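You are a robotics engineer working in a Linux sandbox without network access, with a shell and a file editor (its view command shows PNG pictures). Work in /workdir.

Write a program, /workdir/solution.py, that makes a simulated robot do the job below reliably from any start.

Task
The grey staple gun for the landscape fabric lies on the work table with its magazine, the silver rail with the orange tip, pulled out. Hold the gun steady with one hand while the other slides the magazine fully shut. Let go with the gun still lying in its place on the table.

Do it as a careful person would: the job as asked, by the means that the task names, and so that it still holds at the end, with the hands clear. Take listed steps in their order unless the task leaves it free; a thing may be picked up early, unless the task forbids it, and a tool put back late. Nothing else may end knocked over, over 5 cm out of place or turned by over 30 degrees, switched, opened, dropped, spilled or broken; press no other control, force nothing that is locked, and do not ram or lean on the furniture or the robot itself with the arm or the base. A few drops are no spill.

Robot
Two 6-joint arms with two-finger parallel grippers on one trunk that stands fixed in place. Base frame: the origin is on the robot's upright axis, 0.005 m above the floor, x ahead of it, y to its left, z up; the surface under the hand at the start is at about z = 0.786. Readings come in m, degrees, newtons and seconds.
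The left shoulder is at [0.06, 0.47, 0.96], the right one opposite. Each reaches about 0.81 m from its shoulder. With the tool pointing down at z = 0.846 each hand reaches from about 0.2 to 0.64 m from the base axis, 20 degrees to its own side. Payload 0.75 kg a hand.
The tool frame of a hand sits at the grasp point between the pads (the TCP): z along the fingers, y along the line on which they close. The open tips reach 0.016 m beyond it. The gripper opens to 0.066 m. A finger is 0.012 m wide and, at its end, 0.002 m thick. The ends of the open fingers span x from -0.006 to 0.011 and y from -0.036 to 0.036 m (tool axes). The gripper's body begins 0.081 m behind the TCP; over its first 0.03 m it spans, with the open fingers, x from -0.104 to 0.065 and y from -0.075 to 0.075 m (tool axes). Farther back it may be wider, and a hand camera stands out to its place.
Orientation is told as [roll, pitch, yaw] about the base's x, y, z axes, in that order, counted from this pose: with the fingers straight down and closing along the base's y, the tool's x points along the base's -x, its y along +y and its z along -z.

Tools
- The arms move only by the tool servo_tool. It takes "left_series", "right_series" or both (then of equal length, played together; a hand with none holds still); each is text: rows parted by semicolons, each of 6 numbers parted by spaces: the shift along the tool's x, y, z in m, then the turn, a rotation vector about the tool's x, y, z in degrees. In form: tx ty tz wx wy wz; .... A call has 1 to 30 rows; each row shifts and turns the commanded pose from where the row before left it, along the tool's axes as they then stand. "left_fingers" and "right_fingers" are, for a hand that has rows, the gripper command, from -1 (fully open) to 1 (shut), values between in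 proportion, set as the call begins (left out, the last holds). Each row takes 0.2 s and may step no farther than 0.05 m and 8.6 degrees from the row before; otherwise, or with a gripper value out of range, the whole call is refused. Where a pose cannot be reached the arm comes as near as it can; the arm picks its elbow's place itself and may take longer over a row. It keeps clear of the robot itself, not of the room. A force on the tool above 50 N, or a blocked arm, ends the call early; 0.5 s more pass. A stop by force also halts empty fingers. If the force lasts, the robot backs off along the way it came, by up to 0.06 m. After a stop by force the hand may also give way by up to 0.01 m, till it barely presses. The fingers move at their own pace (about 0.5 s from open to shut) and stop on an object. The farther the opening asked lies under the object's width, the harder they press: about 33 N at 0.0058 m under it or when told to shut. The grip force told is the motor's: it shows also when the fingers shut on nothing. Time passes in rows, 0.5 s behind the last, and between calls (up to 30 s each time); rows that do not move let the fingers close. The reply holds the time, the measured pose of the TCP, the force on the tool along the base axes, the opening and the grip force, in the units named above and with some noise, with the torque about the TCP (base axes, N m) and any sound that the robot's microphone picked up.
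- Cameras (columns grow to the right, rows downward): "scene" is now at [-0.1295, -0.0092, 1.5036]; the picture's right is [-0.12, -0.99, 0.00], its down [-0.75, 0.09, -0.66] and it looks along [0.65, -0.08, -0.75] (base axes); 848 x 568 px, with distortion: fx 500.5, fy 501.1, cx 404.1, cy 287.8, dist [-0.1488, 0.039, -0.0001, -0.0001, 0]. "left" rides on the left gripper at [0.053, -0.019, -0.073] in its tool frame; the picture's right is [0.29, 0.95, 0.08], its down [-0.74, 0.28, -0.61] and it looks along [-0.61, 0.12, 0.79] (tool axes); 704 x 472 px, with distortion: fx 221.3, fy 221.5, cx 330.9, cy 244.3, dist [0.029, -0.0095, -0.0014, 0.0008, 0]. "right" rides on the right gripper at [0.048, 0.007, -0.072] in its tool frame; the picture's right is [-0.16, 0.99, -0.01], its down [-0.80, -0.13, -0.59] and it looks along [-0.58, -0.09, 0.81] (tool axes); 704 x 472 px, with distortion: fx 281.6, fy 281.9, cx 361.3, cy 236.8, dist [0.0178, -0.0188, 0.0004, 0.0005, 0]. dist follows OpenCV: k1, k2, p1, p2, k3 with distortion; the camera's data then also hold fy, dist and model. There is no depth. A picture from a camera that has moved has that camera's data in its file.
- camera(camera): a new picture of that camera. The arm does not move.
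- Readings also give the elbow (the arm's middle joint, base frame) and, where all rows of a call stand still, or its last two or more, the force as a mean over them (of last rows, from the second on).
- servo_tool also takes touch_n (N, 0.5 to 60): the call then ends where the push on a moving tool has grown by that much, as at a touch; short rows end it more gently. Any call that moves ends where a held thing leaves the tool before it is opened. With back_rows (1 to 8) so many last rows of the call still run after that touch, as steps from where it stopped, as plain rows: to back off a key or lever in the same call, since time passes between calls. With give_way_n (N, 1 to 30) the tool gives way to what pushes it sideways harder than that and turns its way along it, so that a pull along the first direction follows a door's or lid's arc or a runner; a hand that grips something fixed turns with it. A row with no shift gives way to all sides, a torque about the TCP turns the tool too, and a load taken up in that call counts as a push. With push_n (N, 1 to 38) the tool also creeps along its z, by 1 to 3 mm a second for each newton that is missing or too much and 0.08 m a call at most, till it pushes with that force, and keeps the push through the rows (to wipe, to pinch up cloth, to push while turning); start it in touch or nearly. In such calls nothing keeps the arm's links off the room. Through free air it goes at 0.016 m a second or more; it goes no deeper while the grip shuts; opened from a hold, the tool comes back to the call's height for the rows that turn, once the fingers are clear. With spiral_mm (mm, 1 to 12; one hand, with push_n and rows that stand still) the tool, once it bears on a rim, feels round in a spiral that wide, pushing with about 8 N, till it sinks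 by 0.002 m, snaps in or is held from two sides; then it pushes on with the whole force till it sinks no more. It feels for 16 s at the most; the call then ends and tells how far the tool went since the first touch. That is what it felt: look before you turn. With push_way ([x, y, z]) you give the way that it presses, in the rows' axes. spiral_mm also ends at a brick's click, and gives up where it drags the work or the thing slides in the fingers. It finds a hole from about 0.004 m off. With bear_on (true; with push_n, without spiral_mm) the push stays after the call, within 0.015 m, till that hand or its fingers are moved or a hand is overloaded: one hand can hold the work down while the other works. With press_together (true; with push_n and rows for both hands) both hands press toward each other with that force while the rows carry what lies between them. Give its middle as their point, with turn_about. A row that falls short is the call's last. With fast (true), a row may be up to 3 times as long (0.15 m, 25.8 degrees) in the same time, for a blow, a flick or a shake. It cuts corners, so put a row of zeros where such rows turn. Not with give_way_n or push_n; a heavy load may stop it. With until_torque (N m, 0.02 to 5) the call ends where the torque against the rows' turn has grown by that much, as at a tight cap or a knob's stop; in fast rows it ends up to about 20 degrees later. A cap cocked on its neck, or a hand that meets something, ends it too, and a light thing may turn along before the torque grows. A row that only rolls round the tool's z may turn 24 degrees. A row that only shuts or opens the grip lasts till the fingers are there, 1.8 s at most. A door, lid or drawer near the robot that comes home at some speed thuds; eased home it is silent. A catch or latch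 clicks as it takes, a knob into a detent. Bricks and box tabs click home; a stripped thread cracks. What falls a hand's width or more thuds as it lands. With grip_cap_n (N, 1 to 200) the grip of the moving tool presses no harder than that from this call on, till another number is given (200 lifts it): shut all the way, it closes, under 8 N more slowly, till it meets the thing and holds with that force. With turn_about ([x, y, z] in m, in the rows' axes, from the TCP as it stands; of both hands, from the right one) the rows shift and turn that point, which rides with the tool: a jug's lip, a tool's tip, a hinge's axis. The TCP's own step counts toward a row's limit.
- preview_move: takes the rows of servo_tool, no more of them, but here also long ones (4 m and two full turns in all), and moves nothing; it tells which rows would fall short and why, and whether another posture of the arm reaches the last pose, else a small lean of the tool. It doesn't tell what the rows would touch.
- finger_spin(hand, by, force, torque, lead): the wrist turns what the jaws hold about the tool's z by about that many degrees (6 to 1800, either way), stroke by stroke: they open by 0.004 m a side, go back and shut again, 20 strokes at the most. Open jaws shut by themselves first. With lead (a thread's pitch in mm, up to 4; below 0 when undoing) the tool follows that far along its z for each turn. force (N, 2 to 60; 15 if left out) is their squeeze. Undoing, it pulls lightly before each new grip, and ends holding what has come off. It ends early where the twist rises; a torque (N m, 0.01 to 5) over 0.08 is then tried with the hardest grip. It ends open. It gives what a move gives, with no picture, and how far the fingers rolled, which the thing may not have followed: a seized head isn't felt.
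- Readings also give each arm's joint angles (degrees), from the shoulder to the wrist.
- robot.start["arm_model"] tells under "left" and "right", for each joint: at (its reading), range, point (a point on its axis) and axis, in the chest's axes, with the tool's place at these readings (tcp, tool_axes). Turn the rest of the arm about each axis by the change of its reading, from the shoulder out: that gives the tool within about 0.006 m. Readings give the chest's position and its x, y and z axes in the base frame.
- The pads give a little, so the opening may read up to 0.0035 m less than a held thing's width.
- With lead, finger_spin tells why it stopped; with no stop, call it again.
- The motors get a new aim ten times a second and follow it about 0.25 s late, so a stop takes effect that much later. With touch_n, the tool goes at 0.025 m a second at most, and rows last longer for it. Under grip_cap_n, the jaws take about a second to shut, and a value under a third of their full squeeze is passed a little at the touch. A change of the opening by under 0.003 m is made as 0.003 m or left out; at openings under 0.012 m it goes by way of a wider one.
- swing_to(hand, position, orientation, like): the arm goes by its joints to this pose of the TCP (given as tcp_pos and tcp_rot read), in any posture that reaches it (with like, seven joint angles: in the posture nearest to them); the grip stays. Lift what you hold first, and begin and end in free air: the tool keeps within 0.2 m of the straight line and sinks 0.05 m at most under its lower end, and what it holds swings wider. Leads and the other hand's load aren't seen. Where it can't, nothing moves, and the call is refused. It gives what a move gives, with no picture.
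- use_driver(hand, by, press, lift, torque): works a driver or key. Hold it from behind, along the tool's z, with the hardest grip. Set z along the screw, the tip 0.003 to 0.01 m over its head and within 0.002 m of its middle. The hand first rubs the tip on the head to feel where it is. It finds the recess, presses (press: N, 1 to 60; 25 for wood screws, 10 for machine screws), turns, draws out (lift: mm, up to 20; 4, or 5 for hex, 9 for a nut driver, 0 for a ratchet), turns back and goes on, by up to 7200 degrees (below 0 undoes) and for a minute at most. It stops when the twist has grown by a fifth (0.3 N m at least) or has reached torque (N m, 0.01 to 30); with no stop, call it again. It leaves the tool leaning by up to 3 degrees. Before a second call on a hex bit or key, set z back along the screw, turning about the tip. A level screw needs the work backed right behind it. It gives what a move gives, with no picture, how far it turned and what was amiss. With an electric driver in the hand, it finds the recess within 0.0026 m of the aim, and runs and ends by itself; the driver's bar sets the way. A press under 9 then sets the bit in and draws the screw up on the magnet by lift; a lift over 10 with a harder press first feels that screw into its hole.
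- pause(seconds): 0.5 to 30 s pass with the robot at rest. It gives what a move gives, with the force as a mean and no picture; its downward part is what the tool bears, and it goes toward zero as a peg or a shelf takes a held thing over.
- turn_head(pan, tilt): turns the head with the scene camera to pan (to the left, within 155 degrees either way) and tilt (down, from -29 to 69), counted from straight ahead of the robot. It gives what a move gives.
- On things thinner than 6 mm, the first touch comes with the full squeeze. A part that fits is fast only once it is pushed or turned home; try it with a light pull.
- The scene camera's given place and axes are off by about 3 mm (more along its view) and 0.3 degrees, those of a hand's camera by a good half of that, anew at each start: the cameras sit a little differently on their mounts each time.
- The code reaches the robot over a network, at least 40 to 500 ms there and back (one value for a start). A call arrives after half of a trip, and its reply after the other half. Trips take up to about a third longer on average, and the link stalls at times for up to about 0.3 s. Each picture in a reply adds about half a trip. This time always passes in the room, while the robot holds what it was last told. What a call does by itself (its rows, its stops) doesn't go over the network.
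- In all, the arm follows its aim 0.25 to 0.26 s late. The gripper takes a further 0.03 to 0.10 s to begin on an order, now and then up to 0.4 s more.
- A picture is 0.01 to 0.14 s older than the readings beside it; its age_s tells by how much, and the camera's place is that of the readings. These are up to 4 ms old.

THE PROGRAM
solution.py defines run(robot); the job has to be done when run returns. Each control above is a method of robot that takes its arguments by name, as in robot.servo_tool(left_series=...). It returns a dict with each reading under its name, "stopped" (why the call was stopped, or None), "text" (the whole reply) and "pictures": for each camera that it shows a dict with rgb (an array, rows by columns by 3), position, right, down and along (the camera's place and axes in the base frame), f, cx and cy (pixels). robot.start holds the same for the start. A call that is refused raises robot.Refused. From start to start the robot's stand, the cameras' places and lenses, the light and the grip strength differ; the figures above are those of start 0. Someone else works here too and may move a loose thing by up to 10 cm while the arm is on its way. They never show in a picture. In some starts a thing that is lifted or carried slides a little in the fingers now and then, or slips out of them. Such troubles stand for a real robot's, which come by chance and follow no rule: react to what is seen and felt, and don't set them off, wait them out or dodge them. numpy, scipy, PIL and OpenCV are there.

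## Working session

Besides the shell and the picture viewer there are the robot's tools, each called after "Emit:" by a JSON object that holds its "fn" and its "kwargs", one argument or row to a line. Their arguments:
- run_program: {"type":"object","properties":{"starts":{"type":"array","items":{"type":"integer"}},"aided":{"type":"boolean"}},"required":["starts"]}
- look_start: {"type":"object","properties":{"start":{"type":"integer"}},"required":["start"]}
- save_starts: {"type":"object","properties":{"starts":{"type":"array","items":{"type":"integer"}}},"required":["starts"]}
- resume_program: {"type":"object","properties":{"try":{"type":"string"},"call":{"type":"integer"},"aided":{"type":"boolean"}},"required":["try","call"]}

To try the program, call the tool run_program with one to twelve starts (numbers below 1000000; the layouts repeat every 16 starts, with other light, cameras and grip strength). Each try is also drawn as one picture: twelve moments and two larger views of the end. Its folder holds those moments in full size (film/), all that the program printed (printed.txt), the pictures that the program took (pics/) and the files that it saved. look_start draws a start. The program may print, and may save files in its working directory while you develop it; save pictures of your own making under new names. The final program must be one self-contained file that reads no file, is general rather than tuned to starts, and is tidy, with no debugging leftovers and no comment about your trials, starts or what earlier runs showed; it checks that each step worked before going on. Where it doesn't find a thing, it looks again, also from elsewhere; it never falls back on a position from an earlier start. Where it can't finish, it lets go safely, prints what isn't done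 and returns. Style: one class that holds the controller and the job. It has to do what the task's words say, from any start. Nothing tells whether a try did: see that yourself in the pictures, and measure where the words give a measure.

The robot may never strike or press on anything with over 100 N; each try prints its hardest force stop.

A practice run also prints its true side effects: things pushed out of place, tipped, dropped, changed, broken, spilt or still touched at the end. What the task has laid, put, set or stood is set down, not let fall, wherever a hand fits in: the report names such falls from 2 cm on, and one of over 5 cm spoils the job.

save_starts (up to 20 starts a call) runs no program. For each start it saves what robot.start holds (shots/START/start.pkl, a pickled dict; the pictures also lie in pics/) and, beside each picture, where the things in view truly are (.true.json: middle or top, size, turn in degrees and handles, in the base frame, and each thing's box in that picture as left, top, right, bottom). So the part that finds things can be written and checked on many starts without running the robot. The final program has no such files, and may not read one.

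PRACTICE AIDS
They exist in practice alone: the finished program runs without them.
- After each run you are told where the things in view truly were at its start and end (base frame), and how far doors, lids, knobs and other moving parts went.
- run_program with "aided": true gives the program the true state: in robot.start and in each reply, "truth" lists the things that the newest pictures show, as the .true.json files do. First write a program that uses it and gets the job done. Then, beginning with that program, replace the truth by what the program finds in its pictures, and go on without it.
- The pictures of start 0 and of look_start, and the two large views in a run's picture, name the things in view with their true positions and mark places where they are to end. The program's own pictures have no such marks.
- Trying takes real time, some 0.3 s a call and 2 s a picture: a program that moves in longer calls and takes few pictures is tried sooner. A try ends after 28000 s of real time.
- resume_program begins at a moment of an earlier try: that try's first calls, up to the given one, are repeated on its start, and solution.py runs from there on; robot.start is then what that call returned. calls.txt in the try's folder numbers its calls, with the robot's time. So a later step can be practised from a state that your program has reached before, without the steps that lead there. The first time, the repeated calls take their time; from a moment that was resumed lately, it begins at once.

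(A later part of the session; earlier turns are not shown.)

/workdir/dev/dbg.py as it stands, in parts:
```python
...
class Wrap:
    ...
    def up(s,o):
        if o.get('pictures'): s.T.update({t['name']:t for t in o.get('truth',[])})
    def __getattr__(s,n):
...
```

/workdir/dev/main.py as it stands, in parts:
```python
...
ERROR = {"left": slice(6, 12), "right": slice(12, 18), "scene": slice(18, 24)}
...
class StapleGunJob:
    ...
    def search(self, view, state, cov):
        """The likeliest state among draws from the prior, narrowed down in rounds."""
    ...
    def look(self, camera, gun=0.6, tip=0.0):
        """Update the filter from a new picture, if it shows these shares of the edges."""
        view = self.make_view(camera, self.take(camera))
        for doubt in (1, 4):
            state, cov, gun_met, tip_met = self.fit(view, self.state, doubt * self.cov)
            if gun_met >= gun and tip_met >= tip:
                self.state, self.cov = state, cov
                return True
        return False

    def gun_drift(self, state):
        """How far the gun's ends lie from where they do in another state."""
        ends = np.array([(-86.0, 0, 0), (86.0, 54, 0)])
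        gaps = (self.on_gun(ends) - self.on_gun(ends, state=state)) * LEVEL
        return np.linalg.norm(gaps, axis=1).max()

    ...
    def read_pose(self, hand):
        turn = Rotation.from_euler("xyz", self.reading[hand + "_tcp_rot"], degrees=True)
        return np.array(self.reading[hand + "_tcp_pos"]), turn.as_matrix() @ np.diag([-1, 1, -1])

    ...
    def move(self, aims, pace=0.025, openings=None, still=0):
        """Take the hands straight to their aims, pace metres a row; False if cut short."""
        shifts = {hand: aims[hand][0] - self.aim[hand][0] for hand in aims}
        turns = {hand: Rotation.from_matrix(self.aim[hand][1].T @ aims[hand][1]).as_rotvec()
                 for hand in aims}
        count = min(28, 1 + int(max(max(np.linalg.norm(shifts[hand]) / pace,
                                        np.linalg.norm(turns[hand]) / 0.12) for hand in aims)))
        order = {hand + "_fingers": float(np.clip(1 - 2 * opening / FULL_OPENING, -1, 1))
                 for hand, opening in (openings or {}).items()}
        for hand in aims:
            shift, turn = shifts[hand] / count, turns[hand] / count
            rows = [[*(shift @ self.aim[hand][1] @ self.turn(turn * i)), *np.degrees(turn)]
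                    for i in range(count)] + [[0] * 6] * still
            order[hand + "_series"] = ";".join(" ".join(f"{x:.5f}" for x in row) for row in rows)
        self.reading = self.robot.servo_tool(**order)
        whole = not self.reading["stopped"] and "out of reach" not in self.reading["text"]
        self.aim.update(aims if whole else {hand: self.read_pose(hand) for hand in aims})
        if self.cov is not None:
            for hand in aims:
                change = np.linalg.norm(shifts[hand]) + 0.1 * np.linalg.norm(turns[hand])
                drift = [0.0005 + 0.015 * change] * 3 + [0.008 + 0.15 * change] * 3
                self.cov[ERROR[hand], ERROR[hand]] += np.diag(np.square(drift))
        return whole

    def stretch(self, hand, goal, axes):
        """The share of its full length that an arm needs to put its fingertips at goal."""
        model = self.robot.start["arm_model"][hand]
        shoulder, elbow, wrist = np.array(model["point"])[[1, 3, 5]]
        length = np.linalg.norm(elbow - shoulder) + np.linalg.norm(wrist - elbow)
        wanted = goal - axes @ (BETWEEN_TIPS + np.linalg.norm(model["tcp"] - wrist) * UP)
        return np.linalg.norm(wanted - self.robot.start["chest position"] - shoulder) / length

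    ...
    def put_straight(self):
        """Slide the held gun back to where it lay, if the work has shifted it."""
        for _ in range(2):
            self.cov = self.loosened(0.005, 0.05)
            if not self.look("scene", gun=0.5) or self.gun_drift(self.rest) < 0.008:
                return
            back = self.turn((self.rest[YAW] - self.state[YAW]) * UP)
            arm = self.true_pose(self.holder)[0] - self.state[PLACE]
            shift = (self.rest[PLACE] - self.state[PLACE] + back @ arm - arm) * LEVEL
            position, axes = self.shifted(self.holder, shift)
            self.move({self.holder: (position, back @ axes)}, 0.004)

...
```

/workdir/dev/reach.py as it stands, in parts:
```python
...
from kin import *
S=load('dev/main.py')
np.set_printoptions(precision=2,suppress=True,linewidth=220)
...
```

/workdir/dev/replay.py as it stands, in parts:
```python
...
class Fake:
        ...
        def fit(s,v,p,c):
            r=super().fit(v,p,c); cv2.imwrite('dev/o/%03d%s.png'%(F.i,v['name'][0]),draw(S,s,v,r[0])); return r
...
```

```bash
cd /workdir && cp dev/main.py dev/main_v1.py && python3 - <<'EOF'
s=open('dev/main.py').read()
old=s[s.index("        self.reading = self.robot.servo_tool(**order)"):s.index("    def stretch(")]
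new='''        before, self.reading = self.reading, self.robot.servo_tool(**order)
        whole = not self.reading["stopped"] and "out of reach" not in self.reading["text"]
        self.aim.update(aims if whole else {hand: self.read_pose(hand) for hand in aims})
        if self.cov is not None:
            # The error of a hand's readings changes with the arm's posture.
            for hand in aims:
                joints = [reading[hand + "_joint angles"] for reading in (before, self.reading)]
                change = np.radians(np.linalg.norm(np.subtract(*joints)))
                drift = [0.0006 + 0.005 * change] * 3 + [0.006 + 0.025 * change] * 3
                self.cov[ERROR[hand], ERROR[hand]] += np.diag(np.square(drift))
        return whole

'''
s=s.replace(old,new)
old=s[s.index("        for doubt in (1, 4):"):s.index("    def gun_drift(")]
new='''        to_beat = 0.0
        for state, cov, gun_met, tip_met in [self.fit(view, self.state, doubt * self.cov)
                                             for doubt in (1, 5)]:
            if gun_met >= gun and tip_met >= tip and gun_met + tip_met > to_beat:
                self.state, self.cov, to_beat = state, cov, gun_met + tip_met + 0.12
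        return to_beat > 0

'''
s=s.replace(old,new)
s=s.replace("self.gun_drift(self.rest) < 0.008","self.gun_drift(self.rest) < 0.006")
open('dev/main.py','w').write(s)
d=open('dev/dbg.py').read()
d=d.replace("if o.get('pictures'): s.T.update","s.T.update")
d=d.replace("        ex={k:v","        g=s.robot.T.get('staple gun')\n        if g: o+=['G',np.array(g['centre'])*1000,g['yaw']]\n        ex={k:v")
open('dev/dbg.py','w').write(d)
EOF
cat dev/main.py dev/dbg.py > solution.py; time python3 dev/replay.py runs/005_start1 solution.py; sed -n 30,60p dev/o/dbg.txt | cut -c1-180
```

```text
SETBACK the pushing hand does not see the orange tip
#15 take_hold t15 | l [-0.  0. 33.] lag [2. 1. 7.] F [2. 2. 6.] op 0.055 G [440. 166. 894.] 83.0 
   #16 fit s 0.82 1.00 [436.2 162.6 878.5] 83.2 k 1.108 trav 96.1 e [-0.3 -1.1  1.3] [ 0.4  0.2 -0.1] true [440. 166. 878.] 83 k 1.105 trav 96.8
   #17 fit l 0.92 0.00 [436.  162.3 878.8] 83.3 k 1.108 trav 96.1 e [-2.3 -3.9 -1.2] [ 1.7  0.7 -2.1] true [440. 166. 878.] 83 k 1.105 trav 96.8
   #17 fit l 0.92 0.00 [435.9 162.3 878.9] 83.3 k 1.107 trav 96.1 e [-2.1 -3.8 -1.2] [ 1.7  1.  -2.1] true [440. 166. 878.] 83 k 1.105 trav 96.8
#18 take_hold t18 | l [-1. -0. -0.] lag [1. 1. 7.] F [2. 3. 5.] op 0.055 G [440. 166. 894.] 83.0 
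   #19 fit l 0.92 0.00 [435.7 162.3 879.1] 83.3 k 1.107 trav 96.1 e [-2.6 -4.2 -1.2] [ 1.6  0.8 -2.2] true [440. 166. 878.] 83 k 1.105 trav 96.8
   #19 fit l 0.92 0.00 [435.7 162.3 879.1] 83.3 k 1.107 trav 96.1 e [-2.6 -4.2 -1.2] [ 1.6  0.8 -2.3] true [440. 166. 878.] 83 k 1.105 trav 96.8
#20 take_hold t20 | l [-1.  0. -1.] lag [1. 1. 7.] F [1. 1. 8.] op 0.0392 G [438. 166. 894.] 83.0 
   #21 fit l 0.91 0.00 [434.  162.4 879.1] 83.2 k 1.107 trav 96.1 e [-2.6 -4.2 -1.2] [ 1.6  0.9 -2.2] true [438. 166. 878.] 83 k 1.105 trav 96.8
   #21 fit l 0.92 0.00 [434.  162.4 879.2] 83.2 k 1.107 trav 96.1 e [-2.6 -4.2 -1.3] [ 1.6  1.  -2.2] true [438. 166. 878.] 83 k 1.105 trav 96.8
#22 approach_tip t22 | r [149.   0.  39.] lag [ 1. -1.  8.] F [ 2. -0.  6.] G [438. 166. 894.] 83.0 
   #23 fit r 0.00 1.00 [433.9 161.8 879.1] 83.2 k 1.107 trav 96.1 e [ 0.2 -2.3 -5.7] [-0.6  1.   1.7] true [438. 166. 878.] 83 k 1.105 trav 96.8
   #23 fit r 0.00 1.00 [433.7 161.7 879.3] 83.2 k 1.106 trav 96.1 e [ 0.2 -3.1 -6. ] [0.1 0.9 2.1] true [438. 166. 878.] 83 k 1.105 trav 96.8
#24 approach_tip t24 | r [130.   2.  18.] lag [-2.  0. 10.] F [1. 0. 2.] G [438. 166. 894.] 83.0 
   #25 fit r 0.00 1.00 [433.8 161.8 879.2] 83.2 k 1.107 trav 96.1 e [ 1.3  0.7 -2.8] [0.3 0.7 2.3] true [438. 166. 878.] 83 k 1.105 trav 96.8
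   #25 fit r 0.00 0.97 [433.8 161.8 879.2] 83.2 k 1.107 trav 96.1 e [ 1.2 -0.1 -3.1] [1.3 0.5 2.6] true [438. 166. 878.] 83 k 1.105 trav 96.8
#26 approach_tip t25 | r [126.   1.   7.] lag [ 1.  1. 13.] F [1. 1. 3.] G [438. 166. 894.] 83.0 
   #27 fit r 0.00 1.00 [434.  161.9 879. ] 83.2 k 1.107 trav 96.1 e [1.8 3.4 0.9] [1.3 0.1 2.6] true [438. 166. 878.] 83 k 1.105 trav 96.8
   #27 fit r 0.00 1.00 [434.1 161.9 878.9] 83.2 k 1.107 trav 96.1 e [1.3 2.6 0.6] [ 2.6 -0.7  2.7] true [438. 166. 878.] 83 k 1.105 trav 96.8
#28 approach_tip t27 | r [117.  -4.  -5.] lag [ 4. -3.  9.] F [ 9. -5.  4.] G [438. 166. 894.] 83.0 
   #29 fit r 0.00 0.97 [434.1 161.9 878.9] 83.2 k 1.107 trav 96.1 e [2.4 6.  4.1] [ 1.8 -0.5  2.8] true [438. 166. 878.] 83 k 1.105 trav 96.8
   #29 fit r 0.00 0.97 [434.2 162.  878.7] 83.2 k 1.108 trav 96.1 e [2.  5.7 3.8] [ 2.6 -1.7  2.5] true [438. 166. 878.] 83 k 1.105 trav 96.8
#30 approach_tip t28 | r [115.  -4.  -4.] lag [ 8. -7.  5.] F [ 6. -2.  0.] G [438. 166. 894.] 83.0 
   #31 fit r 0.00 0.97 [434.  161.9 879. ] 83.2 k 1.107 trav 96.1 e [0.7 6.4 3.7] [ 1.8 -0.9  2.9] true [438. 166. 878.] 83 k 1.105 trav 96.8
   #31 fit r 0.00 0.97 [434.  161.9 879. ] 83.2 k 1.107 trav 96.1 e [0.1 6.4 3.4] [ 2.4 -1.8  2.7] true [438. 166. 878.] 83 k 1.105 trav 96.8
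#32 approach_tip t29 | r [114.  -7.  -4.] lag [ 13. -13.   1.] F [ 5. -1. -0.] G [438. 166. 894.] 83.0 
   #33 fit r 0.00 0.95 [434.  161.9 879. ] 83.2 k 1.107 trav 96.1 e [-0.5  5.   1.6] [ 1.9 -0.9  3. ] true [438. 166. 878.] 83 k 1.105 trav 96.8
   #33 fit r 0.00 1.00 [434.1 162.  878.9] 83.2 k 1.107 trav 96.1 e [-0.5  5.2  0.9] [ 2.1 -1.9  2.6] true [438. 166. 878.] 83 k 1.105 trav 96.8
#34 push_home t31 | r [99. -3. 16.] lag [ 14. -16.  17.] F [10. -7.  7.] | l [-1.  2. -1.] lag [1. 1. 7.] F [-1. -1.  6.] op 0.039 G [438. 166. 894.] 83.0 
   #35 fit r 0.00 1.00 [434.1 162.  878.9] 83.1 k 1.107 trav 89.2 e [ 0.7  5.4 -2.5] [ 1.8 -1.2  2.9] true [438. 166. 878.] 83 k 1.105 trav 95.8
   #35 fit r 0.00 1.00 [434.  162.  878.9] 83.0 k 1.107 trav 89.2 e [ 1.   5.6 -3.1] [ 1.8 -0.9  3.3] true [438. 166. 878.] 83 k 1.105 trav 95.8diverged at 53

real	0m7.788s
user	0m13.480s
sys	0m0.277s
```

Emit:
{"fn": "run_program", "kwargs": {
  "starts": [0,1,2,3,4,5,7,8,9,10,14,15],
  "aided": true
}}

```text
start 0: the program ran to its end; ended at 77 s after 69 calls; force stops 0; side effects: none; picture: runs/006_start0/film.png
truly, at the start (base frame, m): staple gun middle [0.397, 0.014, 0.8], turned 83.0 degrees; staple magazine middle [0.442, -0.131, 0.8], slid to 0.0957 (shut 0.0, open 0.101); staple gun lever middle [0.325, 0.011, 0.8], turned to -0.0 degrees (shut 0.0, open 27.0); magazine catch middle [0.418, -0.179, 0.8], slid to -0.0 (shut 0.0, open 0.005); walnut stain tin middle [0.661, -0.181, 0.843], turned 145.0 degrees; sanding block middle [0.456, 0.338, 0.799], turned -97.0 degrees; staple strip middle [0.654, 0.203, 0.794], turned -117.0 degrees; staple box middle [0.662, 0.199, 0.794], turned -117.0 degrees; staple strip middle [0.67, 0.195,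 0.794], turned -117.0 degrees; large landscape fabric sheet middle [0.694, -0.576, 0.79], its own corners [[0.446, -0.813, 0.8], [0.51, -0.284, 0.787], [0.523, -0.284, 0.806], [0.46, -0.813, 0.8]], 18% lying open
truly, at the end (base frame, m): staple gun middle [0.382, 0.017, 0.8], turned 86.0 degrees; staple magazine middle [0.44, -0.032, 0.8], slid to 0.0007 (shut 0.0, open 0.101); magazine catch middle [0.417, -0.081, 0.8], slid to -0.0 (shut 0.0, open 0.005); staple gun lever middle [0.309, 0.011, 0.8], turned to -0.0 degrees (shut 0.0, open 27.0); walnut stain tin middle [0.661, -0.181, 0.843], turned 145.0 degrees; sanding block middle [0.456, 0.338, 0.799], turned -97.0 degrees; herb box middle [0.87, 0.083, 0.856], turned -95.0 degrees
truly, parts that move: staple magazine slides from 0 (shut) to 101 (open) mm: 95.7 at the start, 0.7 to 95.7 on the way, 0.7 at the end; staple gun lever turns from 0 (shut) to 27 (open) degrees: -0 at the start, -0 to -0 on the way, -0 at the end; magazine catch slides from 0 (shut) to 5 (open) mm: -0 at the start, -0 to -0 on the way, -0 at the end
#55 push_home t59 {'heard': 'thud'}
The magazine is shut and the gun lies on the table.
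fmax 30

start 1: the program ran to its end; ended at 65 s after 70 calls; force stops 0; side effects: none; picture: runs/006_start1/film.png
truly, at the start (base frame, m): staple gun middle [0.44, 0.166, 0.894], turned 83.0 degrees; staple magazine middle [0.489, 0.004, 0.894], slid to 0.1069 (shut 0.0, open 0.112); staple gun lever middle [0.359, 0.162, 0.894], turned to -0.0 degrees (shut 0.0, open 27.0); magazine catch middle [0.462, -0.049, 0.894], slid to -0.0 (shut 0.0, open 0.005); wasp spray can middle [0.655, 0.207, 1.01], turned 98.0 degrees; spray can cap middle [0.655, 0.207, 1.133], turned 98.0 degrees; sanding block middle [0.504, 0.525, 0.895], turned -97.0 degrees; staple strip middle [0.733, 0.338, 0.888], turned -102.0 degrees; staple box middle [0.743, 0.336, 0.888], turned -102.0 degrees; staple strip middle [0.753, 0.334, 0.888], turned -102.0 degrees
truly, at the end (base frame, m): staple gun middle [0.426, 0.164, 0.894], turned 83.0 degrees; staple magazine middle [0.488, 0.108, 0.894], slid to 0.0008 (shut 0.0, open 0.112); magazine catch middle [0.461, 0.055, 0.894], slid to -0.0 (shut 0.0, open 0.005); staple gun lever middle [0.346, 0.16, 0.894], turned to -0.0 degrees (shut 0.0, open 27.0); wasp spray can middle [0.655, 0.207, 1.01], turned 98.0 degrees; spray can cap middle [0.655, 0.207, 1.133], turned 98.0 degrees; staple box middle [0.743, 0.336, 0.888], turned -102.0 degrees; sanding block middle [0.504, 0.525, 0.895], turned -97.0 degrees
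truly, parts that move: staple magazine slides from 0 (shut) to 112 (open) mm: 106.9 at the start, 0.8 to 106.9 on the way, 0.8 at the end; staple gun lever turns from 0 (shut) to 27 (open) degrees: -0 at the start, -0 to -0 on the way, -0 at the end; magazine catch slides from 0 (shut) to 5 (open) mm: -0 at the start, -0 to -0 on the way, -0 at the end
#56 push_home t50 {'heard': 'thud'}
The magazine is shut and the gun lies on the table.
fmax 38

start 2: the program ran to its end; ended at 44 s after 63 calls; force stops 0; side effects: none; picture: runs/006_start2/film.png
truly, at the start (base frame, m): staple gun middle [0.319, 0.121, 0.766], turned 86.0 degrees; staple magazine middle [0.366, -0.023, 0.766], slid to 0.0975 (shut 0.0, open 0.098); magazine catch middle [0.345, -0.069, 0.766], slid to -0.0 (shut 0.0, open 0.005); staple gun lever middle [0.249, 0.115, 0.766], turned to -0.0 degrees (shut 0.0, open 27.0); jug cap middle [0.554, 0.503, 1.023], turned 118.0 degrees; sanding block middle [0.362, 0.435, 0.766], turned -94.0 degrees; staple strip middle [0.593, 0.359, 0.761], turned -42.0 degrees; staple box middle [0.599, 0.366, 0.76], turned -42.0 degrees; motor oil jug middle [0.528, 0.552, 0.894], turned 118.0 degrees; staple strip middle [0.605, 0.372, 0.761], turned -42.0 degrees
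truly, at the end (base frame, m): staple gun middle [0.314, 0.123, 0.766], turned 85.0 degrees; staple magazine middle [0.368, 0.075, 0.766], slid to 0.0007 (shut 0.0, open 0.098); magazine catch middle [0.346, 0.028, 0.766], slid to -0.0 (shut 0.0, open 0.005); staple gun lever middle [0.244, 0.118, 0.766], turned to -0.0 degrees (shut 0.0, open 27.0); sanding block middle [0.362, 0.435, 0.766], turned -94.0 degrees; herb box middle [0.779, 0.124, 0.82], turned -94.0 degrees
truly, parts that move: staple magazine slides from 0 (shut) to 98 (open) mm: 97.5 at the start, 0.7 to 97.5 on the way, 0.7 at the end; magazine catch slides from 0 (shut) to 5 (open) mm: -0 at the start, -0 to -0 on the way, -0 at the end; staple gun lever turns from 0 (shut) to 27 (open) degrees: -0 at the start, -0 to -0 on the way, -0 at the end
The magazine is shut and the gun lies on the table.
fmax 35

start 3: the program ran to its end; ended at 48 s after 63 calls; force stops 0; side effects: none; picture: runs/006_start3/film.png
truly, at the start (base frame, m): staple gun middle [0.372, 0.137, 0.777], turned 89.0 degrees; staple magazine middle [0.428, -0.002, 0.777], slid to 0.0969 (shut 0.0, open 0.097); magazine catch middle [0.41, -0.05, 0.777], slid to -0.0 (shut 0.0, open 0.005); staple gun lever middle [0.303, 0.127, 0.776], turned to -0.0 degrees (shut 0.0, open 27.0); sanding block middle [0.395, 0.451, 0.776], turned -91.0 degrees; staple strip middle [0.617, 0.319, 0.771], turned -86.0 degrees; staple box middle [0.626, 0.319, 0.771], turned -86.0 degrees; staple strip middle [0.635, 0.32, 0.771], turned -86.0 degrees
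truly, at the end (base frame, m): staple gun middle [0.373, 0.14, 0.777], turned 91.0 degrees; staple magazine middle [0.432, 0.098, 0.777], slid to 0.0007 (shut 0.0, open 0.097); magazine catch middle [0.414, 0.05, 0.777], slid to -0.0 (shut 0.0, open 0.005); staple gun lever middle [0.304, 0.128, 0.776], turned to -0.0 degrees (shut 0.0, open 27.0); staple strip middle [0.635, 0.32, 0.771], turned -86.0 degrees; sanding block middle [0.395, 0.451, 0.776], turned -91.0 degrees; herb box middle [0.826, 0.183, 0.83], turned -97.0 degrees
truly, parts that move: staple magazine slides from 0 (shut) to 97 (open) mm: 96.9 at the start, 0.7 to 96.9 on the way, 0.7 at the end; magazine catch slides from 0 (shut) to 5 (open) mm: -0 at the start, -0 to -0 on the way, -0 at the end; staple gun lever turns from 0 (shut) to 27 (open) degrees: -0 at the start, -0 to -0 on the way, -0 at the end
The magazine is shut and the gun lies on the table.
fmax 38

start 4: the program ran to its end; ended at 57 s after 63 calls; force stops 0; side effects: none; picture: runs/006_start4/film.png
truly, at the start (base frame, m): staple gun middle [0.378, 0.094, 0.809], turned 94.0 degrees; staple magazine middle [0.449, -0.042, 0.809], slid to 0.0966 (shut 0.0, open 0.102); staple gun lever middle [0.306, 0.078, 0.809], turned to -0.0 degrees (shut 0.0, open 27.0); sanding block middle [0.376, 0.426, 0.808], turned -86.0 degrees; staple strip middle [0.604, 0.314, 0.803], turned -76.0 degrees; magazine catch middle [0.433, -0.094, 0.809], slid to -0.0 (shut 0.0, open 0.005); staple box middle [0.613, 0.317, 0.803], turned -76.0 degrees; staple strip middle [0.623, 0.319, 0.803], turned -76.0 degrees; spray can cap middle [0.662, -0.086, 0.968], turned 140.0 degrees; wood sealer can middle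 [0.662, -0.086, 0.884], turned 140.0 degrees
truly, at the end (base frame, m): staple gun middle [0.373, 0.1, 0.809], turned 95.0 degrees; staple magazine middle [0.438, 0.061, 0.809], slid to 0.0008 (shut 0.0, open 0.102); magazine catch middle [0.423, 0.009, 0.809], slid to -0.0 (shut 0.0, open 0.005); staple gun lever middle [0.301, 0.081, 0.809], turned to -0.0 degrees (shut 0.0, open 27.0); wood sealer can middle [0.662, -0.086, 0.884], turned 140.0 degrees; spray can cap middle [0.662, -0.086, 0.968], turned 140.0 degrees; staple strip middle [0.604, 0.314, 0.803], turned -76.0 degrees; staple box middle [0.613, 0.317, 0.803], turned -76.0 degrees; staple strip middle [0.623, 0.319, 0.803], turned -76.0 degrees; sanding block middle [0.376, 0.426, 0.808], turned -86.0 degrees; herb box middle [0.852, 0.16, 0.865], turned -83.0 degrees
truly, parts that move: staple magazine slides from 0 (shut) to 102 (open) mm: 96.6 at the start, 0.8 to 96.6 on the way, 0.8 at the end; staple gun lever turns from 0 (shut) to 27 (open) degrees: -0 at the start, -0 to -0 on the way, -0 at the end; magazine catch slides from 0 (shut) to 5 (open) mm: -0 at the start, -0 to -0 on the way, -0 at the end
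The magazine is shut and the gun lies on the table.
fmax 39

start 5: the program ran to its end; ended at 54 s after 65 calls; force stops 0; side effects: none; picture: runs/006_start5/film.png
truly, at the start (base frame, m): staple gun middle [0.392, 0.127, 0.864], turned 96.0 degrees; staple magazine middle [0.473, -0.019, 0.864], slid to 0.1079 (shut 0.0, open 0.108); staple gun lever middle [0.317, 0.107, 0.864], turned to -0.0 degrees (shut 0.0, open 27.0); magazine catch middle [0.459, -0.075, 0.864], slid to -0.0 (shut 0.0, open 0.005); walnut stain tin middle [0.658, 0.205, 0.909], turned -74.0 degrees; sanding block middle [0.377, 0.478, 0.864], turned -84.0 degrees; oak stain tin middle [0.702, -0.006, 0.909], turned -18.0 degrees; staple strip middle [0.624, 0.407, 0.858], turned -97.0 degrees; staple box middle [0.634, 0.406, 0.858], turned -97.0 degrees; staple strip middle [0.643, 0.405, 0.858], turned -97.0 degrees
truly, at the end (base frame, m): staple gun middle [0.394, 0.131, 0.864], turned 96.0 degrees; staple magazine middle [0.464, 0.091, 0.864], slid to 0.0008 (shut 0.0, open 0.108); magazine catch middle [0.449, 0.036, 0.864], slid to -0.0 (shut 0.0, open 0.005); staple gun lever middle [0.319, 0.111, 0.864], turned to -0.0 degrees (shut 0.0, open 27.0); walnut stain tin middle [0.658, 0.205, 0.909], turned -74.0 degrees; oak stain tin middle [0.702, -0.006, 0.909], turned -18.0 degrees; staple strip middle [0.624, 0.407, 0.858], turned -97.0 degrees; staple box middle [0.634, 0.406, 0.858], turned -97.0 degrees; staple strip middle [0.643, 0.405, 0.858], turned -97.0 degrees; sanding block middle [0.377, 0.478, 0.864], turned -84.0 degrees
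truly, parts that move: staple magazine slides from 0 (shut) to 108 (open) mm: 107.9 at the start, 0.8 to 107.9 on the way, 0.8 at the end; staple gun lever turns from 0 (shut) to 27 (open) degrees: -0 at the start, -0 to -0 on the way, -0 at the end; magazine catch slides from 0 (shut) to 5 (open) mm: -0 at the start, -0 to -0 on the way, -0 at the end
#53 push_home t42 {'heard': 'thud'}
The magazine is shut and the gun lies on the table.
fmax 35

start 7: the program ran to its end; ended at 57 s after 65 calls; force stops 0; side effects: none; picture: runs/006_start7/film.png
truly, at the start (base frame, m): staple gun middle [0.312, 0.101, 0.776], turned 91.0 degrees; staple magazine middle [0.371, -0.034, 0.776], slid to 0.0937 (shut 0.0, open 0.097); magazine catch middle [0.354, -0.082, 0.776], slid to -0.0 (shut 0.0, open 0.005); staple gun lever middle [0.243, 0.089, 0.776], turned to -0.0 degrees (shut 0.0, open 27.0); sanding block middle [0.328, 0.415, 0.776], turned -89.0 degrees; staple strip middle [0.569, 0.334, 0.771], turned -89.0 degrees; staple box middle [0.577, 0.334, 0.771], turned -89.0 degrees; staple strip middle [0.586, 0.335, 0.771], turned -89.0 degrees; small spray bottle middle [0.53, 0.48, 0.866], turned -153.0 degrees; small spray bottle trigger middle [0.555, 0.493, 0.929], turned to -0.0 degrees (shut 0.0, open 20.0); herb box middle [0.763, 0.179, 0.83], turned -89.0 degrees
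truly, at the end (base frame, m): staple gun middle [0.305, 0.105, 0.776], turned 90.0 degrees; staple magazine middle [0.363, 0.062, 0.776], slid to 0.0007 (shut 0.0, open 0.097); magazine catch middle [0.345, 0.014, 0.776], slid to -0.0 (shut 0.0, open 0.005); staple gun lever middle [0.237, 0.094, 0.776], turned to -0.0 degrees (shut 0.0, open 27.0); sanding block middle [0.328, 0.415, 0.776], turned -89.0 degrees; small spray bottle middle [0.53, 0.48, 0.866], turned -153.0 degrees; herb box middle [0.763, 0.179, 0.83], turned -89.0 degrees
truly, parts that move: staple magazine slides from 0 (shut) to 97 (open) mm: 93.7 at the start, 0.7 to 93.7 on the way, 0.7 at the end; magazine catch slides from 0 (shut) to 5 (open) mm: -0 at the start, -0 to -0 on the way, -0 at the end; staple gun lever turns from 0 (shut) to 27 (open) degrees: -0 at the start, -0 to -0 on the way, -0 at the end; small spray bottle trigger turns from 0 (shut) to 20 (open) degrees: -0 at the start, -0 to -0 on the way, -0 at the end
The magazine is shut and the gun lies on the table.
fmax 34

start 8: the program ran to its end; ended at 77 s after 65 calls; force stops 0; side effects: none; picture: runs/006_start8/film.png
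truly, at the start (base frame, m): staple gun middle [0.408, 0.093, 0.78], turned 93.0 degrees; staple magazine middle [0.475, -0.046, 0.78], slid to 0.0991 (shut 0.0, open 0.099); magazine catch middle [0.459, -0.096, 0.78], slid to -0.0 (shut 0.0, open 0.005); staple gun lever middle [0.338, 0.078, 0.78], turned to -0.0 degrees (shut 0.0, open 27.0); grease tin middle [0.666, 0.05, 0.837], turned 67.0 degrees; sanding block middle [0.412, 0.415, 0.78], turned -87.0 degrees
truly, at the end (base frame, m): staple gun middle [0.4, 0.096, 0.78], turned 92.0 degrees; staple magazine middle [0.461, 0.054, 0.78], slid to 0.0007 (shut 0.0, open 0.099); magazine catch middle [0.444, 0.005, 0.78], slid to -0.0 (shut 0.0, open 0.005); staple gun lever middle [0.33, 0.082, 0.78], turned to -0.0 degrees (shut 0.0, open 27.0); grease tin middle [0.666, 0.05, 0.837], turned 67.0 degrees; putty tin middle [0.653, 0.209, 0.821], turned -57.0 degrees; staple strip middle [0.633, 0.334, 0.774], turned -139.0 degrees; staple box middle [0.627, 0.341, 0.775], turned -139.0 degrees; staple strip middle [0.622, 0.347, 0.774], turned -139.0 degrees; sanding block middle [0.412, 0.415, 0.78], turned -87.0 degrees; herb box middle [0.857, 0.187, 0.835], turned -88.0 degrees
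truly, parts that move: staple magazine slides from 0 (shut) to 99 (open) mm: 99.1 at the start, 0.7 to 99.1 on the way, 0.7 at the end; magazine catch slides from 0 (shut) to 5 (open) mm: -0 at the start, -0 to -0 on the way, -0 at the end; staple gun lever turns from 0 (shut) to 27 (open) degrees: -0 at the start, -0 to -0 on the way, -0 at the end
#53 push_home t60 {'heard': 'thud'}
The magazine is shut and the gun lies on the table.
fmax 34

start 9: the program ran to its end; ended at 69 s after 65 calls; force stops 0; side effects: none; picture: runs/006_start9/film.png
truly, at the start (base frame, m): staple gun middle [0.383, 0.059, 0.79], turned 89.0 degrees; staple magazine middle [0.441, -0.083, 0.79], slid to 0.0983 (shut 0.0, open 0.098); staple gun lever middle [0.313, 0.048, 0.79], turned to -0.0 degrees (shut 0.0, open 27.0); magazine catch middle [0.422, -0.131, 0.79], slid to -0.0 (shut 0.0, open 0.005); sanding block middle [0.406, 0.378, 0.791], turned -91.0 degrees; staple strip middle [0.602, 0.265, 0.785], turned -93.0 degrees; staple box middle [0.611, 0.265, 0.785], turned -93.0 degrees; staple strip middle [0.621, 0.264, 0.785], turned -93.0 degrees
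truly, at the end (base frame, m): staple gun middle [0.376, 0.06, 0.79], turned 90.0 degrees; staple magazine middle [0.435, 0.017, 0.79], slid to 0.0007 (shut 0.0, open 0.098); magazine catch middle [0.416, -0.032, 0.79], slid to -0.0 (shut 0.0, open 0.005); staple gun lever middle [0.306, 0.049, 0.79], turned to -0.0 degrees (shut 0.0, open 27.0); staple strip middle [0.602, 0.265, 0.785], turned -93.0 degrees; staple box middle [0.611, 0.265, 0.785], turned -93.0 degrees; staple strip middle [0.621, 0.264, 0.785], turned -93.0 degrees; sanding block middle [0.406, 0.378, 0.791], turned -91.0 degrees; herb box middle [0.794, 0.101, 0.845], turned -90.0 degrees
truly, parts that move: staple magazine slides from 0 (shut) to 98 (open) mm: 98.3 at the start, 0.7 to 98.3 on the way, 0.7 at the end; staple gun lever turns from 0 (shut) to 27 (open) degrees: -0 at the start, -0 to -0 on the way, -0 at the end; magazine catch slides from 0 (shut) to 5 (open) mm: -0 at the start, -0 to -0 on the way, -0 at the end
#51 push_home t52 {'heard': 'thud'}
The magazine is shut and the gun lies on the table.
fmax 34

start 10: the program ran to its end; ended at 52 s after 65 calls; force stops 0; side effects: none; picture: runs/006_start10/film.png
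truly, at the start (base frame, m): staple gun middle [0.351, 0.069, 0.782], turned 91.0 degrees; staple magazine middle [0.412, -0.072, 0.782], slid to 0.0986 (shut 0.0, open 0.099); magazine catch middle [0.394, -0.121, 0.782], slid to -0.0 (shut 0.0, open 0.005); staple gun lever middle [0.281, 0.057, 0.782], turned to -0.0 degrees (shut 0.0, open 27.0); sanding block middle [0.368, 0.389, 0.784], turned -89.0 degrees; staple strip middle [0.591, 0.299, 0.776], turned -121.0 degrees; staple box middle [0.599, 0.294, 0.777], turned -121.0 degrees; staple strip middle [0.608, 0.289, 0.776], turned -121.0 degrees; deck wash jug middle [0.567, 0.478, 0.89], turned -151.0 degrees
truly, at the end (base frame, m): staple gun middle [0.343, 0.072, 0.782], turned 90.0 degrees; staple magazine middle [0.403, 0.029, 0.782], slid to 0.0007 (shut 0.0, open 0.099); magazine catch middle [0.385, -0.02, 0.782], slid to -0.0 (shut 0.0, open 0.005); staple gun lever middle [0.273, 0.061, 0.782], turned to -0.0 degrees (shut 0.0, open 27.0); staple box middle [0.599, 0.294, 0.777], turned -121.0 degrees; sanding block middle [0.368, 0.389, 0.784], turned -89.0 degrees; herb box middle [0.797, 0.166, 0.837], turned -97.0 degrees
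truly, parts that move: staple magazine slides from 0 (shut) to 99 (open) mm: 98.6 at the start, 0.7 to 98.6 on the way, 0.7 at the end; magazine catch slides from 0 (shut) to 5 (open) mm: -0 at the start, -0 to -0 on the way, -0 at the end; staple gun lever turns from 0 (shut) to 27 (open) degrees: -0 at the start, -0 to -0 on the way, -0 at the end
The magazine is shut and the gun lies on the table.
fmax 35

start 14: the program ran to its end; ended at 50 s after 67 calls; force stops 0; side effects: none; picture: runs/006_start14/film.png
truly, at the start (base frame, m): staple gun middle [0.372, 0.105, 0.909], turned 93.0 degrees; staple magazine middle [0.448, -0.053, 0.909], slid to 0.1131 (shut 0.0, open 0.113); staple gun lever middle [0.292, 0.089, 0.909], turned to -0.0 degrees (shut 0.0, open 27.0); magazine catch middle [0.429, -0.11, 0.909], slid to -0.0 (shut 0.0, open 0.005); spray can cap middle [0.63, 0.249, 1.069], turned -97.0 degrees; black paint can middle [0.63, 0.249, 0.985], turned -97.0 degrees; sanding block middle [0.378, 0.473, 0.908], turned -87.0 degrees; filler tin middle [0.667, -0.037, 0.963], turned -147.0 degrees
truly, at the end (base frame, m): staple gun middle [0.371, 0.106, 0.909], turned 92.0 degrees; staple magazine middle [0.44, 0.059, 0.909], slid to 0.0008 (shut 0.0, open 0.113); magazine catch middle [0.421, 0.002, 0.909], slid to -0.0 (shut 0.0, open 0.005); staple gun lever middle [0.291, 0.091, 0.909], turned to -0.0 degrees (shut 0.0, open 27.0); filler tin middle [0.667, -0.037, 0.963], turned -147.0 degrees; black paint can middle [0.63, 0.249, 0.985], turned -97.0 degrees; spray can cap middle [0.63, 0.249, 1.069], turned -97.0 degrees; sanding block middle [0.378, 0.473, 0.908], turned -87.0 degrees
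truly, parts that move: staple magazine slides from 0 (shut) to 113 (open) mm: 113.1 at the start, 0.8 to 113.1 on the way, 0.8 at the end; staple gun lever turns from 0 (shut) to 27 (open) degrees: -0 at the start, -0 to -0 on the way, -0 at the end; magazine catch slides from 0 (shut) to 5 (open) mm: -0 at the start, -0 to -0 on the way, -0 at the end
The magazine is shut and the gun lies on the table.
fmax 34

start 15: the program ran to its end; ended at 49 s after 63 calls; force stops 0; side effects: none; picture: runs/006_start15/film.png
truly, at the start (base frame, m): staple gun middle [0.363, 0.151, 0.773], turned 92.0 degrees; staple magazine middle [0.427, 0.013, 0.773], slid to 0.0979 (shut 0.0, open 0.098); spray can cap middle [0.627, 0.264, 0.981], turned 119.0 degrees; magazine catch middle [0.41, -0.036, 0.773], slid to -0.0 (shut 0.0, open 0.005); wasp spray can middle [0.627, 0.264, 0.873], turned 119.0 degrees; sanding block middle [0.371, 0.469, 0.773], turned -88.0 degrees; staple gun lever middle [0.294, 0.137, 0.773], turned to -0.0 degrees (shut 0.0, open 27.0); staple strip middle [0.593, 0.379, 0.766], turned -58.0 degrees; staple box middle [0.601, 0.384, 0.766], turned -58.0 degrees; staple strip middle [0.61, 0.389, 0.766], turned -58.0 degrees
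truly, at the end (base frame, m): staple gun middle [0.36, 0.155, 0.773], turned 93.0 degrees; staple magazine middle [0.421, 0.115, 0.773], slid to 0.0007 (shut 0.0, open 0.098); magazine catch middle [0.406, 0.066, 0.773], slid to -0.0 (shut 0.0, open 0.005); staple gun lever middle [0.291, 0.139, 0.773], turned to -0.0 degrees (shut 0.0, open 27.0); wasp spray can middle [0.627, 0.264, 0.873], turned 119.0 degrees; spray can cap middle [0.627, 0.264, 0.981], turned 119.0 degrees; staple strip middle [0.593, 0.379, 0.766], turned -58.0 degrees; staple box middle [0.601, 0.384, 0.766], turned -58.0 degrees; staple strip middle [0.61, 0.389, 0.766], turned -58.0 degrees; sanding block middle [0.371, 0.469, 0.773], turned -88.0 degrees; herb box middle [0.818, 0.242, 0.827], turned -88.0 degrees
truly, parts that move: staple magazine slides from 0 (shut) to 98 (open) mm: 97.9 at the start, 0.7 to 97.9 on the way, 0.7 at the end; magazine catch slides from 0 (shut) to 5 (open) mm: -0 at the start, -0 to -0 on the way, -0 at the end; staple gun lever turns from 0 (shut) to 27 (open) degrees: -0 at the start, -0 to -0 on the way, -0 at the end
#51 push_home t37 {'heard': 'thud'}
The magazine is shut and the gun lies on the table.
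fmax 37
```

```bash
cd /workdir && cat > dev/gs.py <<'EOF'
import sys,pickle,re,numpy as np
for d in sys.argv[1:]:
    rows=[]
    for l in open(d+'/dbg.txt'):
        m=re.match(r'#(\d+) (\w+) .*G \[(.*?)\] (\S+)',l)
        if m: rows.append((m[2],np.array([*map(float,m[3].split()),float(m[4])])))
    if not rows: continue
    g0=rows[0][1]; o=[]
    ph=[i for i,r in enumerate(rows) if r[0]=='push_home']
    for i,(n,g) in enumerate(rows):
        last=i+1==len(rows) or rows[i+1][0]!=n
        if n in('let_go','put_straight') or (last and n not in('hover','find_gun','approach_tip')) or (len(ph)>1 and i==ph[-2]): o.append('%s(%d,%d,%d|%d)'%(n[:4],*(g-g0)))
    print(d.split('_')[-1],'max %.0f'%max(np.hypot(*(g-g0)[:2]) for n,g in rows),' '.join(o))
EOF
python3 dev/gs.py runs/006_*; grep -v ' fit ' runs/006_start0/dbg.txt; tail -12 runs/006_start0/dbg.txt | grep fit; grep 'fit l' runs/006_start0/dbg.txt | tail -1
```

```text
start0 max 15 take(0,0,0|0) push(4,4,0|1) push(4,4,0|1) shut(4,4,0|1) put_(0,1,0|0) let_(-6,0,0|0) let_(-15,3,0|3) let_(-15,3,0|3)
start1 max 14 take(-1,0,0|0) push(2,5,0|0) push(2,5,0|0) shut(1,3,0|0) put_(-9,-3,0|0) let_(-9,-3,0|0) let_(-14,-2,0|0) let_(-14,-2,0|0)
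start10 max 9 take(0,0,1|-1) push(3,6,0|-1) push(3,7,0|-1) shut(1,5,0|-2) put_(-3,2,1|-1) let_(-5,1,0|-1) let_(-8,3,0|-1) let_(-8,3,0|-1)
start14 max 6 take(-1,1,0|-1) push(2,5,0|-1) push(2,6,0|-1) shut(2,5,0|-1) put_(-1,2,0|-1) let_(-1,1,0|-1) let_(-1,1,0|-1) let_(-1,1,0|-1)
start15 max 5 take(-2,0,0|0) push(-1,1,0|1) push(0,2,0|1) shut(0,2,0|1) let_(0,2,0|1) let_(-3,4,0|1) let_(-3,4,0|1)
start2 max 5 take(-1,0,0|-1) push(0,3,0|0) push(1,4,0|0) shut(1,3,0|0) put_(-3,0,0|-1) let_(-3,0,0|-1) let_(-5,2,0|-1) let_(-5,2,0|-1)
start3 max 3 take(0,0,0|0) push(1,2,0|1) push(1,3,0|2) shut(1,3,0|2) let_(1,3,0|2) let_(1,3,0|2) let_(1,3,0|2)
start4 max 8 take(-3,0,0|0) push(-2,3,0|1) push(-2,4,0|1) shut(-2,4,0|1) let_(-2,4,0|1) let_(-5,6,0|1) let_(-5,6,0|1)
start5 max 5 take(1,0,0|0) push(3,4,0|0) push(3,4,0|0) shut(3,4,0|0) let_(3,4,0|0) let_(2,4,0|0) let_(2,4,0|0)
start7 max 8 take(0,0,0|-1) push(1,4,0|0) push(2,5,0|0) shut(1,5,0|-1) put_(-1,2,1|-2) let_(-2,2,0|-2) let_(-7,4,0|-1) let_(-7,4,0|-1)
start8 max 9 take(0,0,0|0) push(2,5,0|0) push(3,7,0|-1) shut(3,7,0|-1) put_(-2,1,0|-2) let_(-3,1,0|-2) let_(-8,3,0|-1) let_(-8,3,0|-1)
start9 max 7 take(-1,0,0|1) push(2,4,0|1) push(2,4,0|1) shut(2,4,0|1) put_(-3,-1,0|0) let_(-3,-1,0|0) let_(-7,1,0|1) let_(-7,1,0|1)
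#2 hover t5 | l [ -1.   1. 109.] lag [-1.  1.  9.] F [-1.  2.  6.] op 0.052 | r [146.   1.  81.] lag [ 0.  1. -4.] F [-4. 10. -2.] G [397.  14. 800.] 83.0 
#6 take_hold t9 | l [ 3. -1. 66.] lag [3. 0. 9.] F [1. 1. 6.] op 0.052 G [397.  14. 800.] 83.0 
#9 take_hold t12 | l [ 0.  0. 43.] lag [ 3.  0. 10.] F [2. 1. 6.] op 0.052 G [397.  14. 800.] 83.0 
#12 take_hold t14 | l [ 1.  1. 35.] lag [ 3.  1. 11.] F [2. 2. 6.] op 0.052 G [397.  14. 800.] 83.0 
#15 take_hold t17 | l [-0.  2.  4.] lag [ 3.  3. 15.] F [3. 2. 7.] op 0.0518 G [397.  14. 800.] 83.0 
#17 take_hold t19 | l [-0.  4.  4.] lag [ 3.  6. 19.] F [ 2.  3. 10.] op 0.0515 G [397.  14. 800.] 83.0 
#19 take_hold t21 | l [0. 4. 3.] lag [ 3. 11. 22.] F [ 9. 14. 13.] op 0.0508 G [397.  14. 800.] 83.0 
#21 take_hold t23 | l [-1.  2.  0.] lag [ 2.  9. 19.] F [ 5.  9. 10.] op 0.037 G [397.  14. 800.] 83.0 
#23 approach_tip t26 | r [134.   2.  52.] lag [-0.  3.  8.] F [-1.  3.  6.] G [397.  14. 800.] 83.0 
#25 approach_tip t28 | r [123.  -3.  13.] lag [1. 0. 5.] F [ 6. -9.  4.] G [397.  14. 800.] 83.0 
#27 approach_tip t30 | r [111.  -0.   4.] lag [ 1. -0.  4.] F [ 7. -9.  4.] G [397.  14. 800.] 83.0 
#29 approach_tip t32 | r [103.  -1.   0.] lag [ 1. -1.  5.] F [ 7. -9.  4.] G [397.  14. 800.] 83.0 
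#31 push_home t34 | r [86.  1. -1.] lag [2. 0. 4.] F [ 8. -8.  5.] | l [-1.  2.  0.] lag [ 2.  9. 19.] F [ 1.  4. 10.] op 0.037 G [397.  14. 800.] 83.0 
#33 push_home t37 | r [69.  0.  0.] lag [3. 1. 4.] F [ 8. -9.  5.] | l [-1.  2.  0.] lag [ 2.  9. 19.] F [-0.  3. 10.] op 0.037 G [397.  14. 800.] 83.0 
#35 push_home t39 | r [50.  0.  1.] lag [2. 1. 5.] F [ 9. -9.  5.] | l [-1.  2.  0.] lag [ 2.  9. 19.] F [-0.  3. 10.] op 0.037 G [397.  14. 800.] 83.0 
#37 push_home t41 | r [33. -1. -0.] lag [2. 1. 4.] F [ 10. -10.   4.] | l [-0.  2.  1.] lag [ 2.  9. 19.] F [-6. -5.  9.] op 0.037 G [397.  14. 800.] 83.0 
#39 push_home t43 | r [29.  1. -0.] lag [3. 1. 4.] F [ 9. -9.  5.] | l [0. 3. 1.] lag [ 2.  9. 19.] F [-0.  1.  9.] op 0.037 G [397.  14. 800.] 83.0 
#41 push_home t45 | r [23. -1.  1.] lag [3. 1. 4.] F [10. -9.  5.] | l [1. 3. 1.] lag [ 3.  9. 19.] F [-1.  2. 10.] op 0.037 G [397.  14. 800.] 83.0 
#43 push_home t47 | r [19.  1. -1.] lag [5. 2. 3.] F [12. -9.  4.] | l [1. 3. 1.] lag [ 3.  9. 19.] F [-1.  1.  9.] op 0.0368 G [397.  14. 800.] 83.0 
#45 push_home t49 | r [16.  1. -1.] lag [7. 4. 2.] F [14. -9.  3.] | l [1. 3. 1.] lag [ 3.  8. 19.] F [-1.  0. 10.] op 0.0368 G [397.  14. 800.] 83.0 
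#47 push_home t51 | r [12.  0. -2.] lag [9. 5. 1.] F [17. -9.  5.] | l [1. 3. 1.] lag [ 3.  8. 19.] F [ 4.  7. 11.] op 0.037 G [397.  14. 800.] 83.0 
#49 push_home t53 | r [ 8.  2. -2.] lag [11.  7. -1.] F [ 18. -10.   4.] | l [2. 3. 1.] lag [ 2.  8. 19.] F [ 8. 12. 11.] op 0.0368 G [397.  14. 800.] 83.0 
#51 push_home t55 | r [ 5.  0. -0.] lag [13.  8. -1.] F [ 20. -10.   4.] | l [1. 3. 1.] lag [ 2.  9. 19.] F [-3.  1. 12.] op 0.0368 G [398.  15. 800.] 84.0 
#53 push_home t57 | r [ 1.  1. -1.] lag [14.  9. -2.] F [ 23. -11.   4.] | l [1. 3. 1.] lag [-0. 10. 19.] F [-3.  1. 12.] op 0.0368 G [398.  15. 800.] 84.0 
#55 push_home t59 | r [-2.  1. -1.] lag [17. 12. -3.] F [ 23. -11.   3.] | l [1. 3. 0.] lag [-2. 11. 19.] F [-5. -2. 12.] op 0.0367 G [399.  16. 800.] 84.0 {'heard': 'thud'}
#57 push_home t61 | r [-3.  0. -2.] lag [21. 14. -5.] F [ 28. -11.   5.] | l [-0.  4.  1.] lag [-6. 13. 19.] F [-16. -10.  13.] op 0.0368 G [401.  18. 800.] 84.0 
#59 push_home t64 | r [-0.  1.  1.] lag [1. 2. 2.] F [ 1. -2.  2.] | l [1. 3. 1.] lag [-2. 12. 19.] F [ 2. 11. 15.] op 0.0367 G [401.  18. 800.] 84.0 
#60 shut_magazine t65 | r [29. -2.  6.] lag [ -0.  -0. -12.] F [-10.  11.  -8.] G [401.  18. 800.] 84.0 
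#61 shut_magazine t67 | r [49. -1. 48.] lag [ -0.   1. -10.] F [-9. 11. -7.] G [401.  18. 800.] 84.0 
#64 put_straight t70 | l [ 4. -1.  1.] lag [-2. 12. 19.] F [-2.  3.  9.] op 0.0368 G [397.  15. 800.] 83.0 
#66 let_go t72 | l [1. 2. 2.] lag [-1. 11. 20.] F [-6. -1. 11.] op 0.0508 G [391.  14. 800.] 83.0 
#67 let_go t75 | l [ -2. -13.  81.] lag [ -3.  -2. -22.] F [  1.   1. -10.] op 0.0518 G [382.  17. 800.] 86.0 
#68 let_go t76 | r [45.  3. 87.] lag [  2.  -2. -14.] F [ 0. -0. -9.] G [382.  17. 800.] 86.0 
   #62 fit r 0.91 1.00 [404.5  15.7 782.6] 83.0 k 0.999 trav 0.2 e [ 6.5 -3.8 -3.5] [ 1.2  2.6 -1.4] true [401.  18. 786.] 84 k 1.000 trav 0.7
   #62 fit r 0.95 1.00 [404.   16.8 783.2] 82.9 k 0.998 trav 1.2 e [ 6.4 -4.8 -3.1] [ 2.   4.1 -2.1] true [401.  18. 786.] 84 k 1.000 trav 0.7
   #63 fit s 0.72 1.00 [404.3  14.2 782.7] 83.6 k 0.998 trav 0.7 e [-0.8 -0.   0.4] [0.  0.2 0. ] true [401.  18. 786.] 84 k 1.000 trav 0.7
   #63 fit s 0.72 1.00 [404.5  14.  782.5] 83.5 k 0.998 trav 0.1 e [-0.8  0.   0.4] [0.  0.1 0. ] true [401.  18. 786.] 84 k 1.000 trav 0.7
   #65 fit s 0.72 1.00 [400.2  11.3 782.6] 82.6 k 0.998 trav 0.5 e [-0.8 -0.1  0.4] [0.1 0.2 0. ] true [396.  15. 786.] 83 k 1.000 trav 0.7
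   #65 fit s 0.71 1.00 [400.2  11.6 782.3] 82.5 k 0.998 trav 0.2 e [-0.7 -0.3  0.5] [ 0.1  0.2 -0. ] true [396.  15. 786.] 83 k 1.000 trav 0.7
   #69 fit r 0.82 1.00 [397.9  13.3 781.7] 82.8 k 0.999 trav 0.6 e [ 12.6 -10.   -5.9] [ 2.   2.9 -3.6] true [382.  17. 786.] 86 k 1.000 trav 0.7
   #69 fit r 0.79 1.00 [397.9  13.3 781.7] 82.8 k 0.999 trav 0.6 e [12.6 -9.9 -5.8] [ 2.   3.  -3.6] true [382.  17. 786.] 86 k 1.000 trav 0.7
   #22 fit l 0.88 0.00 [399.7  10.5 785.5] 83.3 k 0.995 trav 95.2 e [ -0.6 -12.4   2.6] [-1.3 -1.1  0. ] true [397.  14. 786.] 83 k 1.000 trav 95.7
```

```bash
cd /workdir && cat > dev/fs.py <<'EOF'
import sys,re,numpy as np
for d in sys.argv[1:]:
    L=open(d+'/dbg.txt').read().split('\n')
    P=[l for l in L if 'push_home' in l]; H=[l for l in L if 'take_hold' in l]
    if not P: print(d,'no push'); continue
    g=lambda l:[np.array(list(map(float,x.split()))) for x in re.findall(r'\[(.*?)\]',l)]
    A=np.array([g(l)[:6] for l in P[:-1]])
    q={c:[] for c in 'slr'}
    for l in L:
        m=re.search(r'fit (\w) (\S+) (\S+)',l)
        if m and not l.startswith('   #1 '): q[m[1]].append((float(m[2]),float(m[3])))
    print(d.split('_')[-1],'n',len(P),'F slide %d last %s'%(A[min(2,len(A)-1),2,0],A[-3:,2,0]),'y %d..%d z %d..%d'%(A[:,0,1].min(),A[:,0,1].max(),A[:,0,2].min(),A[:,0,2].max()),'| hold',len(H),*g(H[-2])[:2],'| min s %.2f l %.2f rtip %.2f'%(np.min(q['s'],0)[0],np.min(q['l'],0)[0],np.min(q['r'],0)[1]),'SB',sum('SETBACK' in l for l in L))
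EOF
python3 dev/fs.py runs/006_*
```

```text
start0 n 15 F slide 9 last [23. 23. 28.] y -1..2 z -2..1 | hold 7 [0. 4. 3.] [ 3. 11. 22.] | min s 0.71 l 0.87 rtip 1.00 SB 0
start1 n 16 F slide 13 last [30. 32. 37.] y -3..7 z -4..1 | hold 5 [-1.  1.  2.] [-1.  2.  7.] | min s 0.75 l 0.90 rtip 0.92 SB 0
start10 n 15 F slide 10 last [23. 25. 31.] y -1..3 z -3..1 | hold 5 [ 2.  0. -1.] [3. 4. 8.] | min s 0.71 l 0.89 rtip 0.95 SB 0
start14 n 15 F slide 10 last [24. 26. 31.] y -2..2 z -2..1 | hold 5 [ 0. -1.  1.] [1. 1. 8.] | min s 0.79 l 0.91 rtip 0.97 SB 0
start15 n 15 F slide 12 last [26. 29. 34.] y -1..3 z -2..1 | hold 5 [-0.  1.  2.] [ 3.  5. 10.] | min s 0.75 l 0.90 rtip 0.95 SB 0
start2 n 14 F slide 12 last [26. 29. 33.] y -1..1 z -2..1 | hold 5 [-1.  0. -2.] [-0.  2.  5.] | min s 0.73 l 0.88 rtip 1.00 SB 0
start3 n 15 F slide 12 last [28. 32. 35.] y -1..4 z -3..1 | hold 5 [1. 1. 0.] [2. 2. 7.] | min s 0.73 l 0.93 rtip 1.00 SB 0
start4 n 15 F slide 12 last [26. 28. 32.] y -1..5 z -2..1 | hold 5 [ 3. -1.  2.] [3. 3. 8.] | min s 0.77 l 0.92 rtip 0.93 SB 0
start5 n 16 F slide 10 last [25. 27. 32.] y -2..3 z -3..1 | hold 5 [-0.  1.  0.] [2. 0. 9.] | min s 0.75 l 0.87 rtip 0.97 SB 0
start7 n 14 F slide 12 last [25. 28. 32.] y -2..2 z -2..1 | hold 6 [1. 2. 2.] [ 4.  4. 12.] | min s 0.72 l 0.85 rtip 0.90 SB 0
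start8 n 15 F slide 10 last [24. 26. 29.] y -1..4 z -3..1 | hold 5 [0. 2. 2.] [ 3.  3. 11.] | min s 0.73 l 0.86 rtip 0.95 SB 0
start9 n 15 F slide 10 last [24. 26. 31.] y -2..2 z -3..1 | hold 5 [2. 1. 2.] [3. 1. 9.] | min s 0.76 l 0.95 rtip 0.96 SB 0
```

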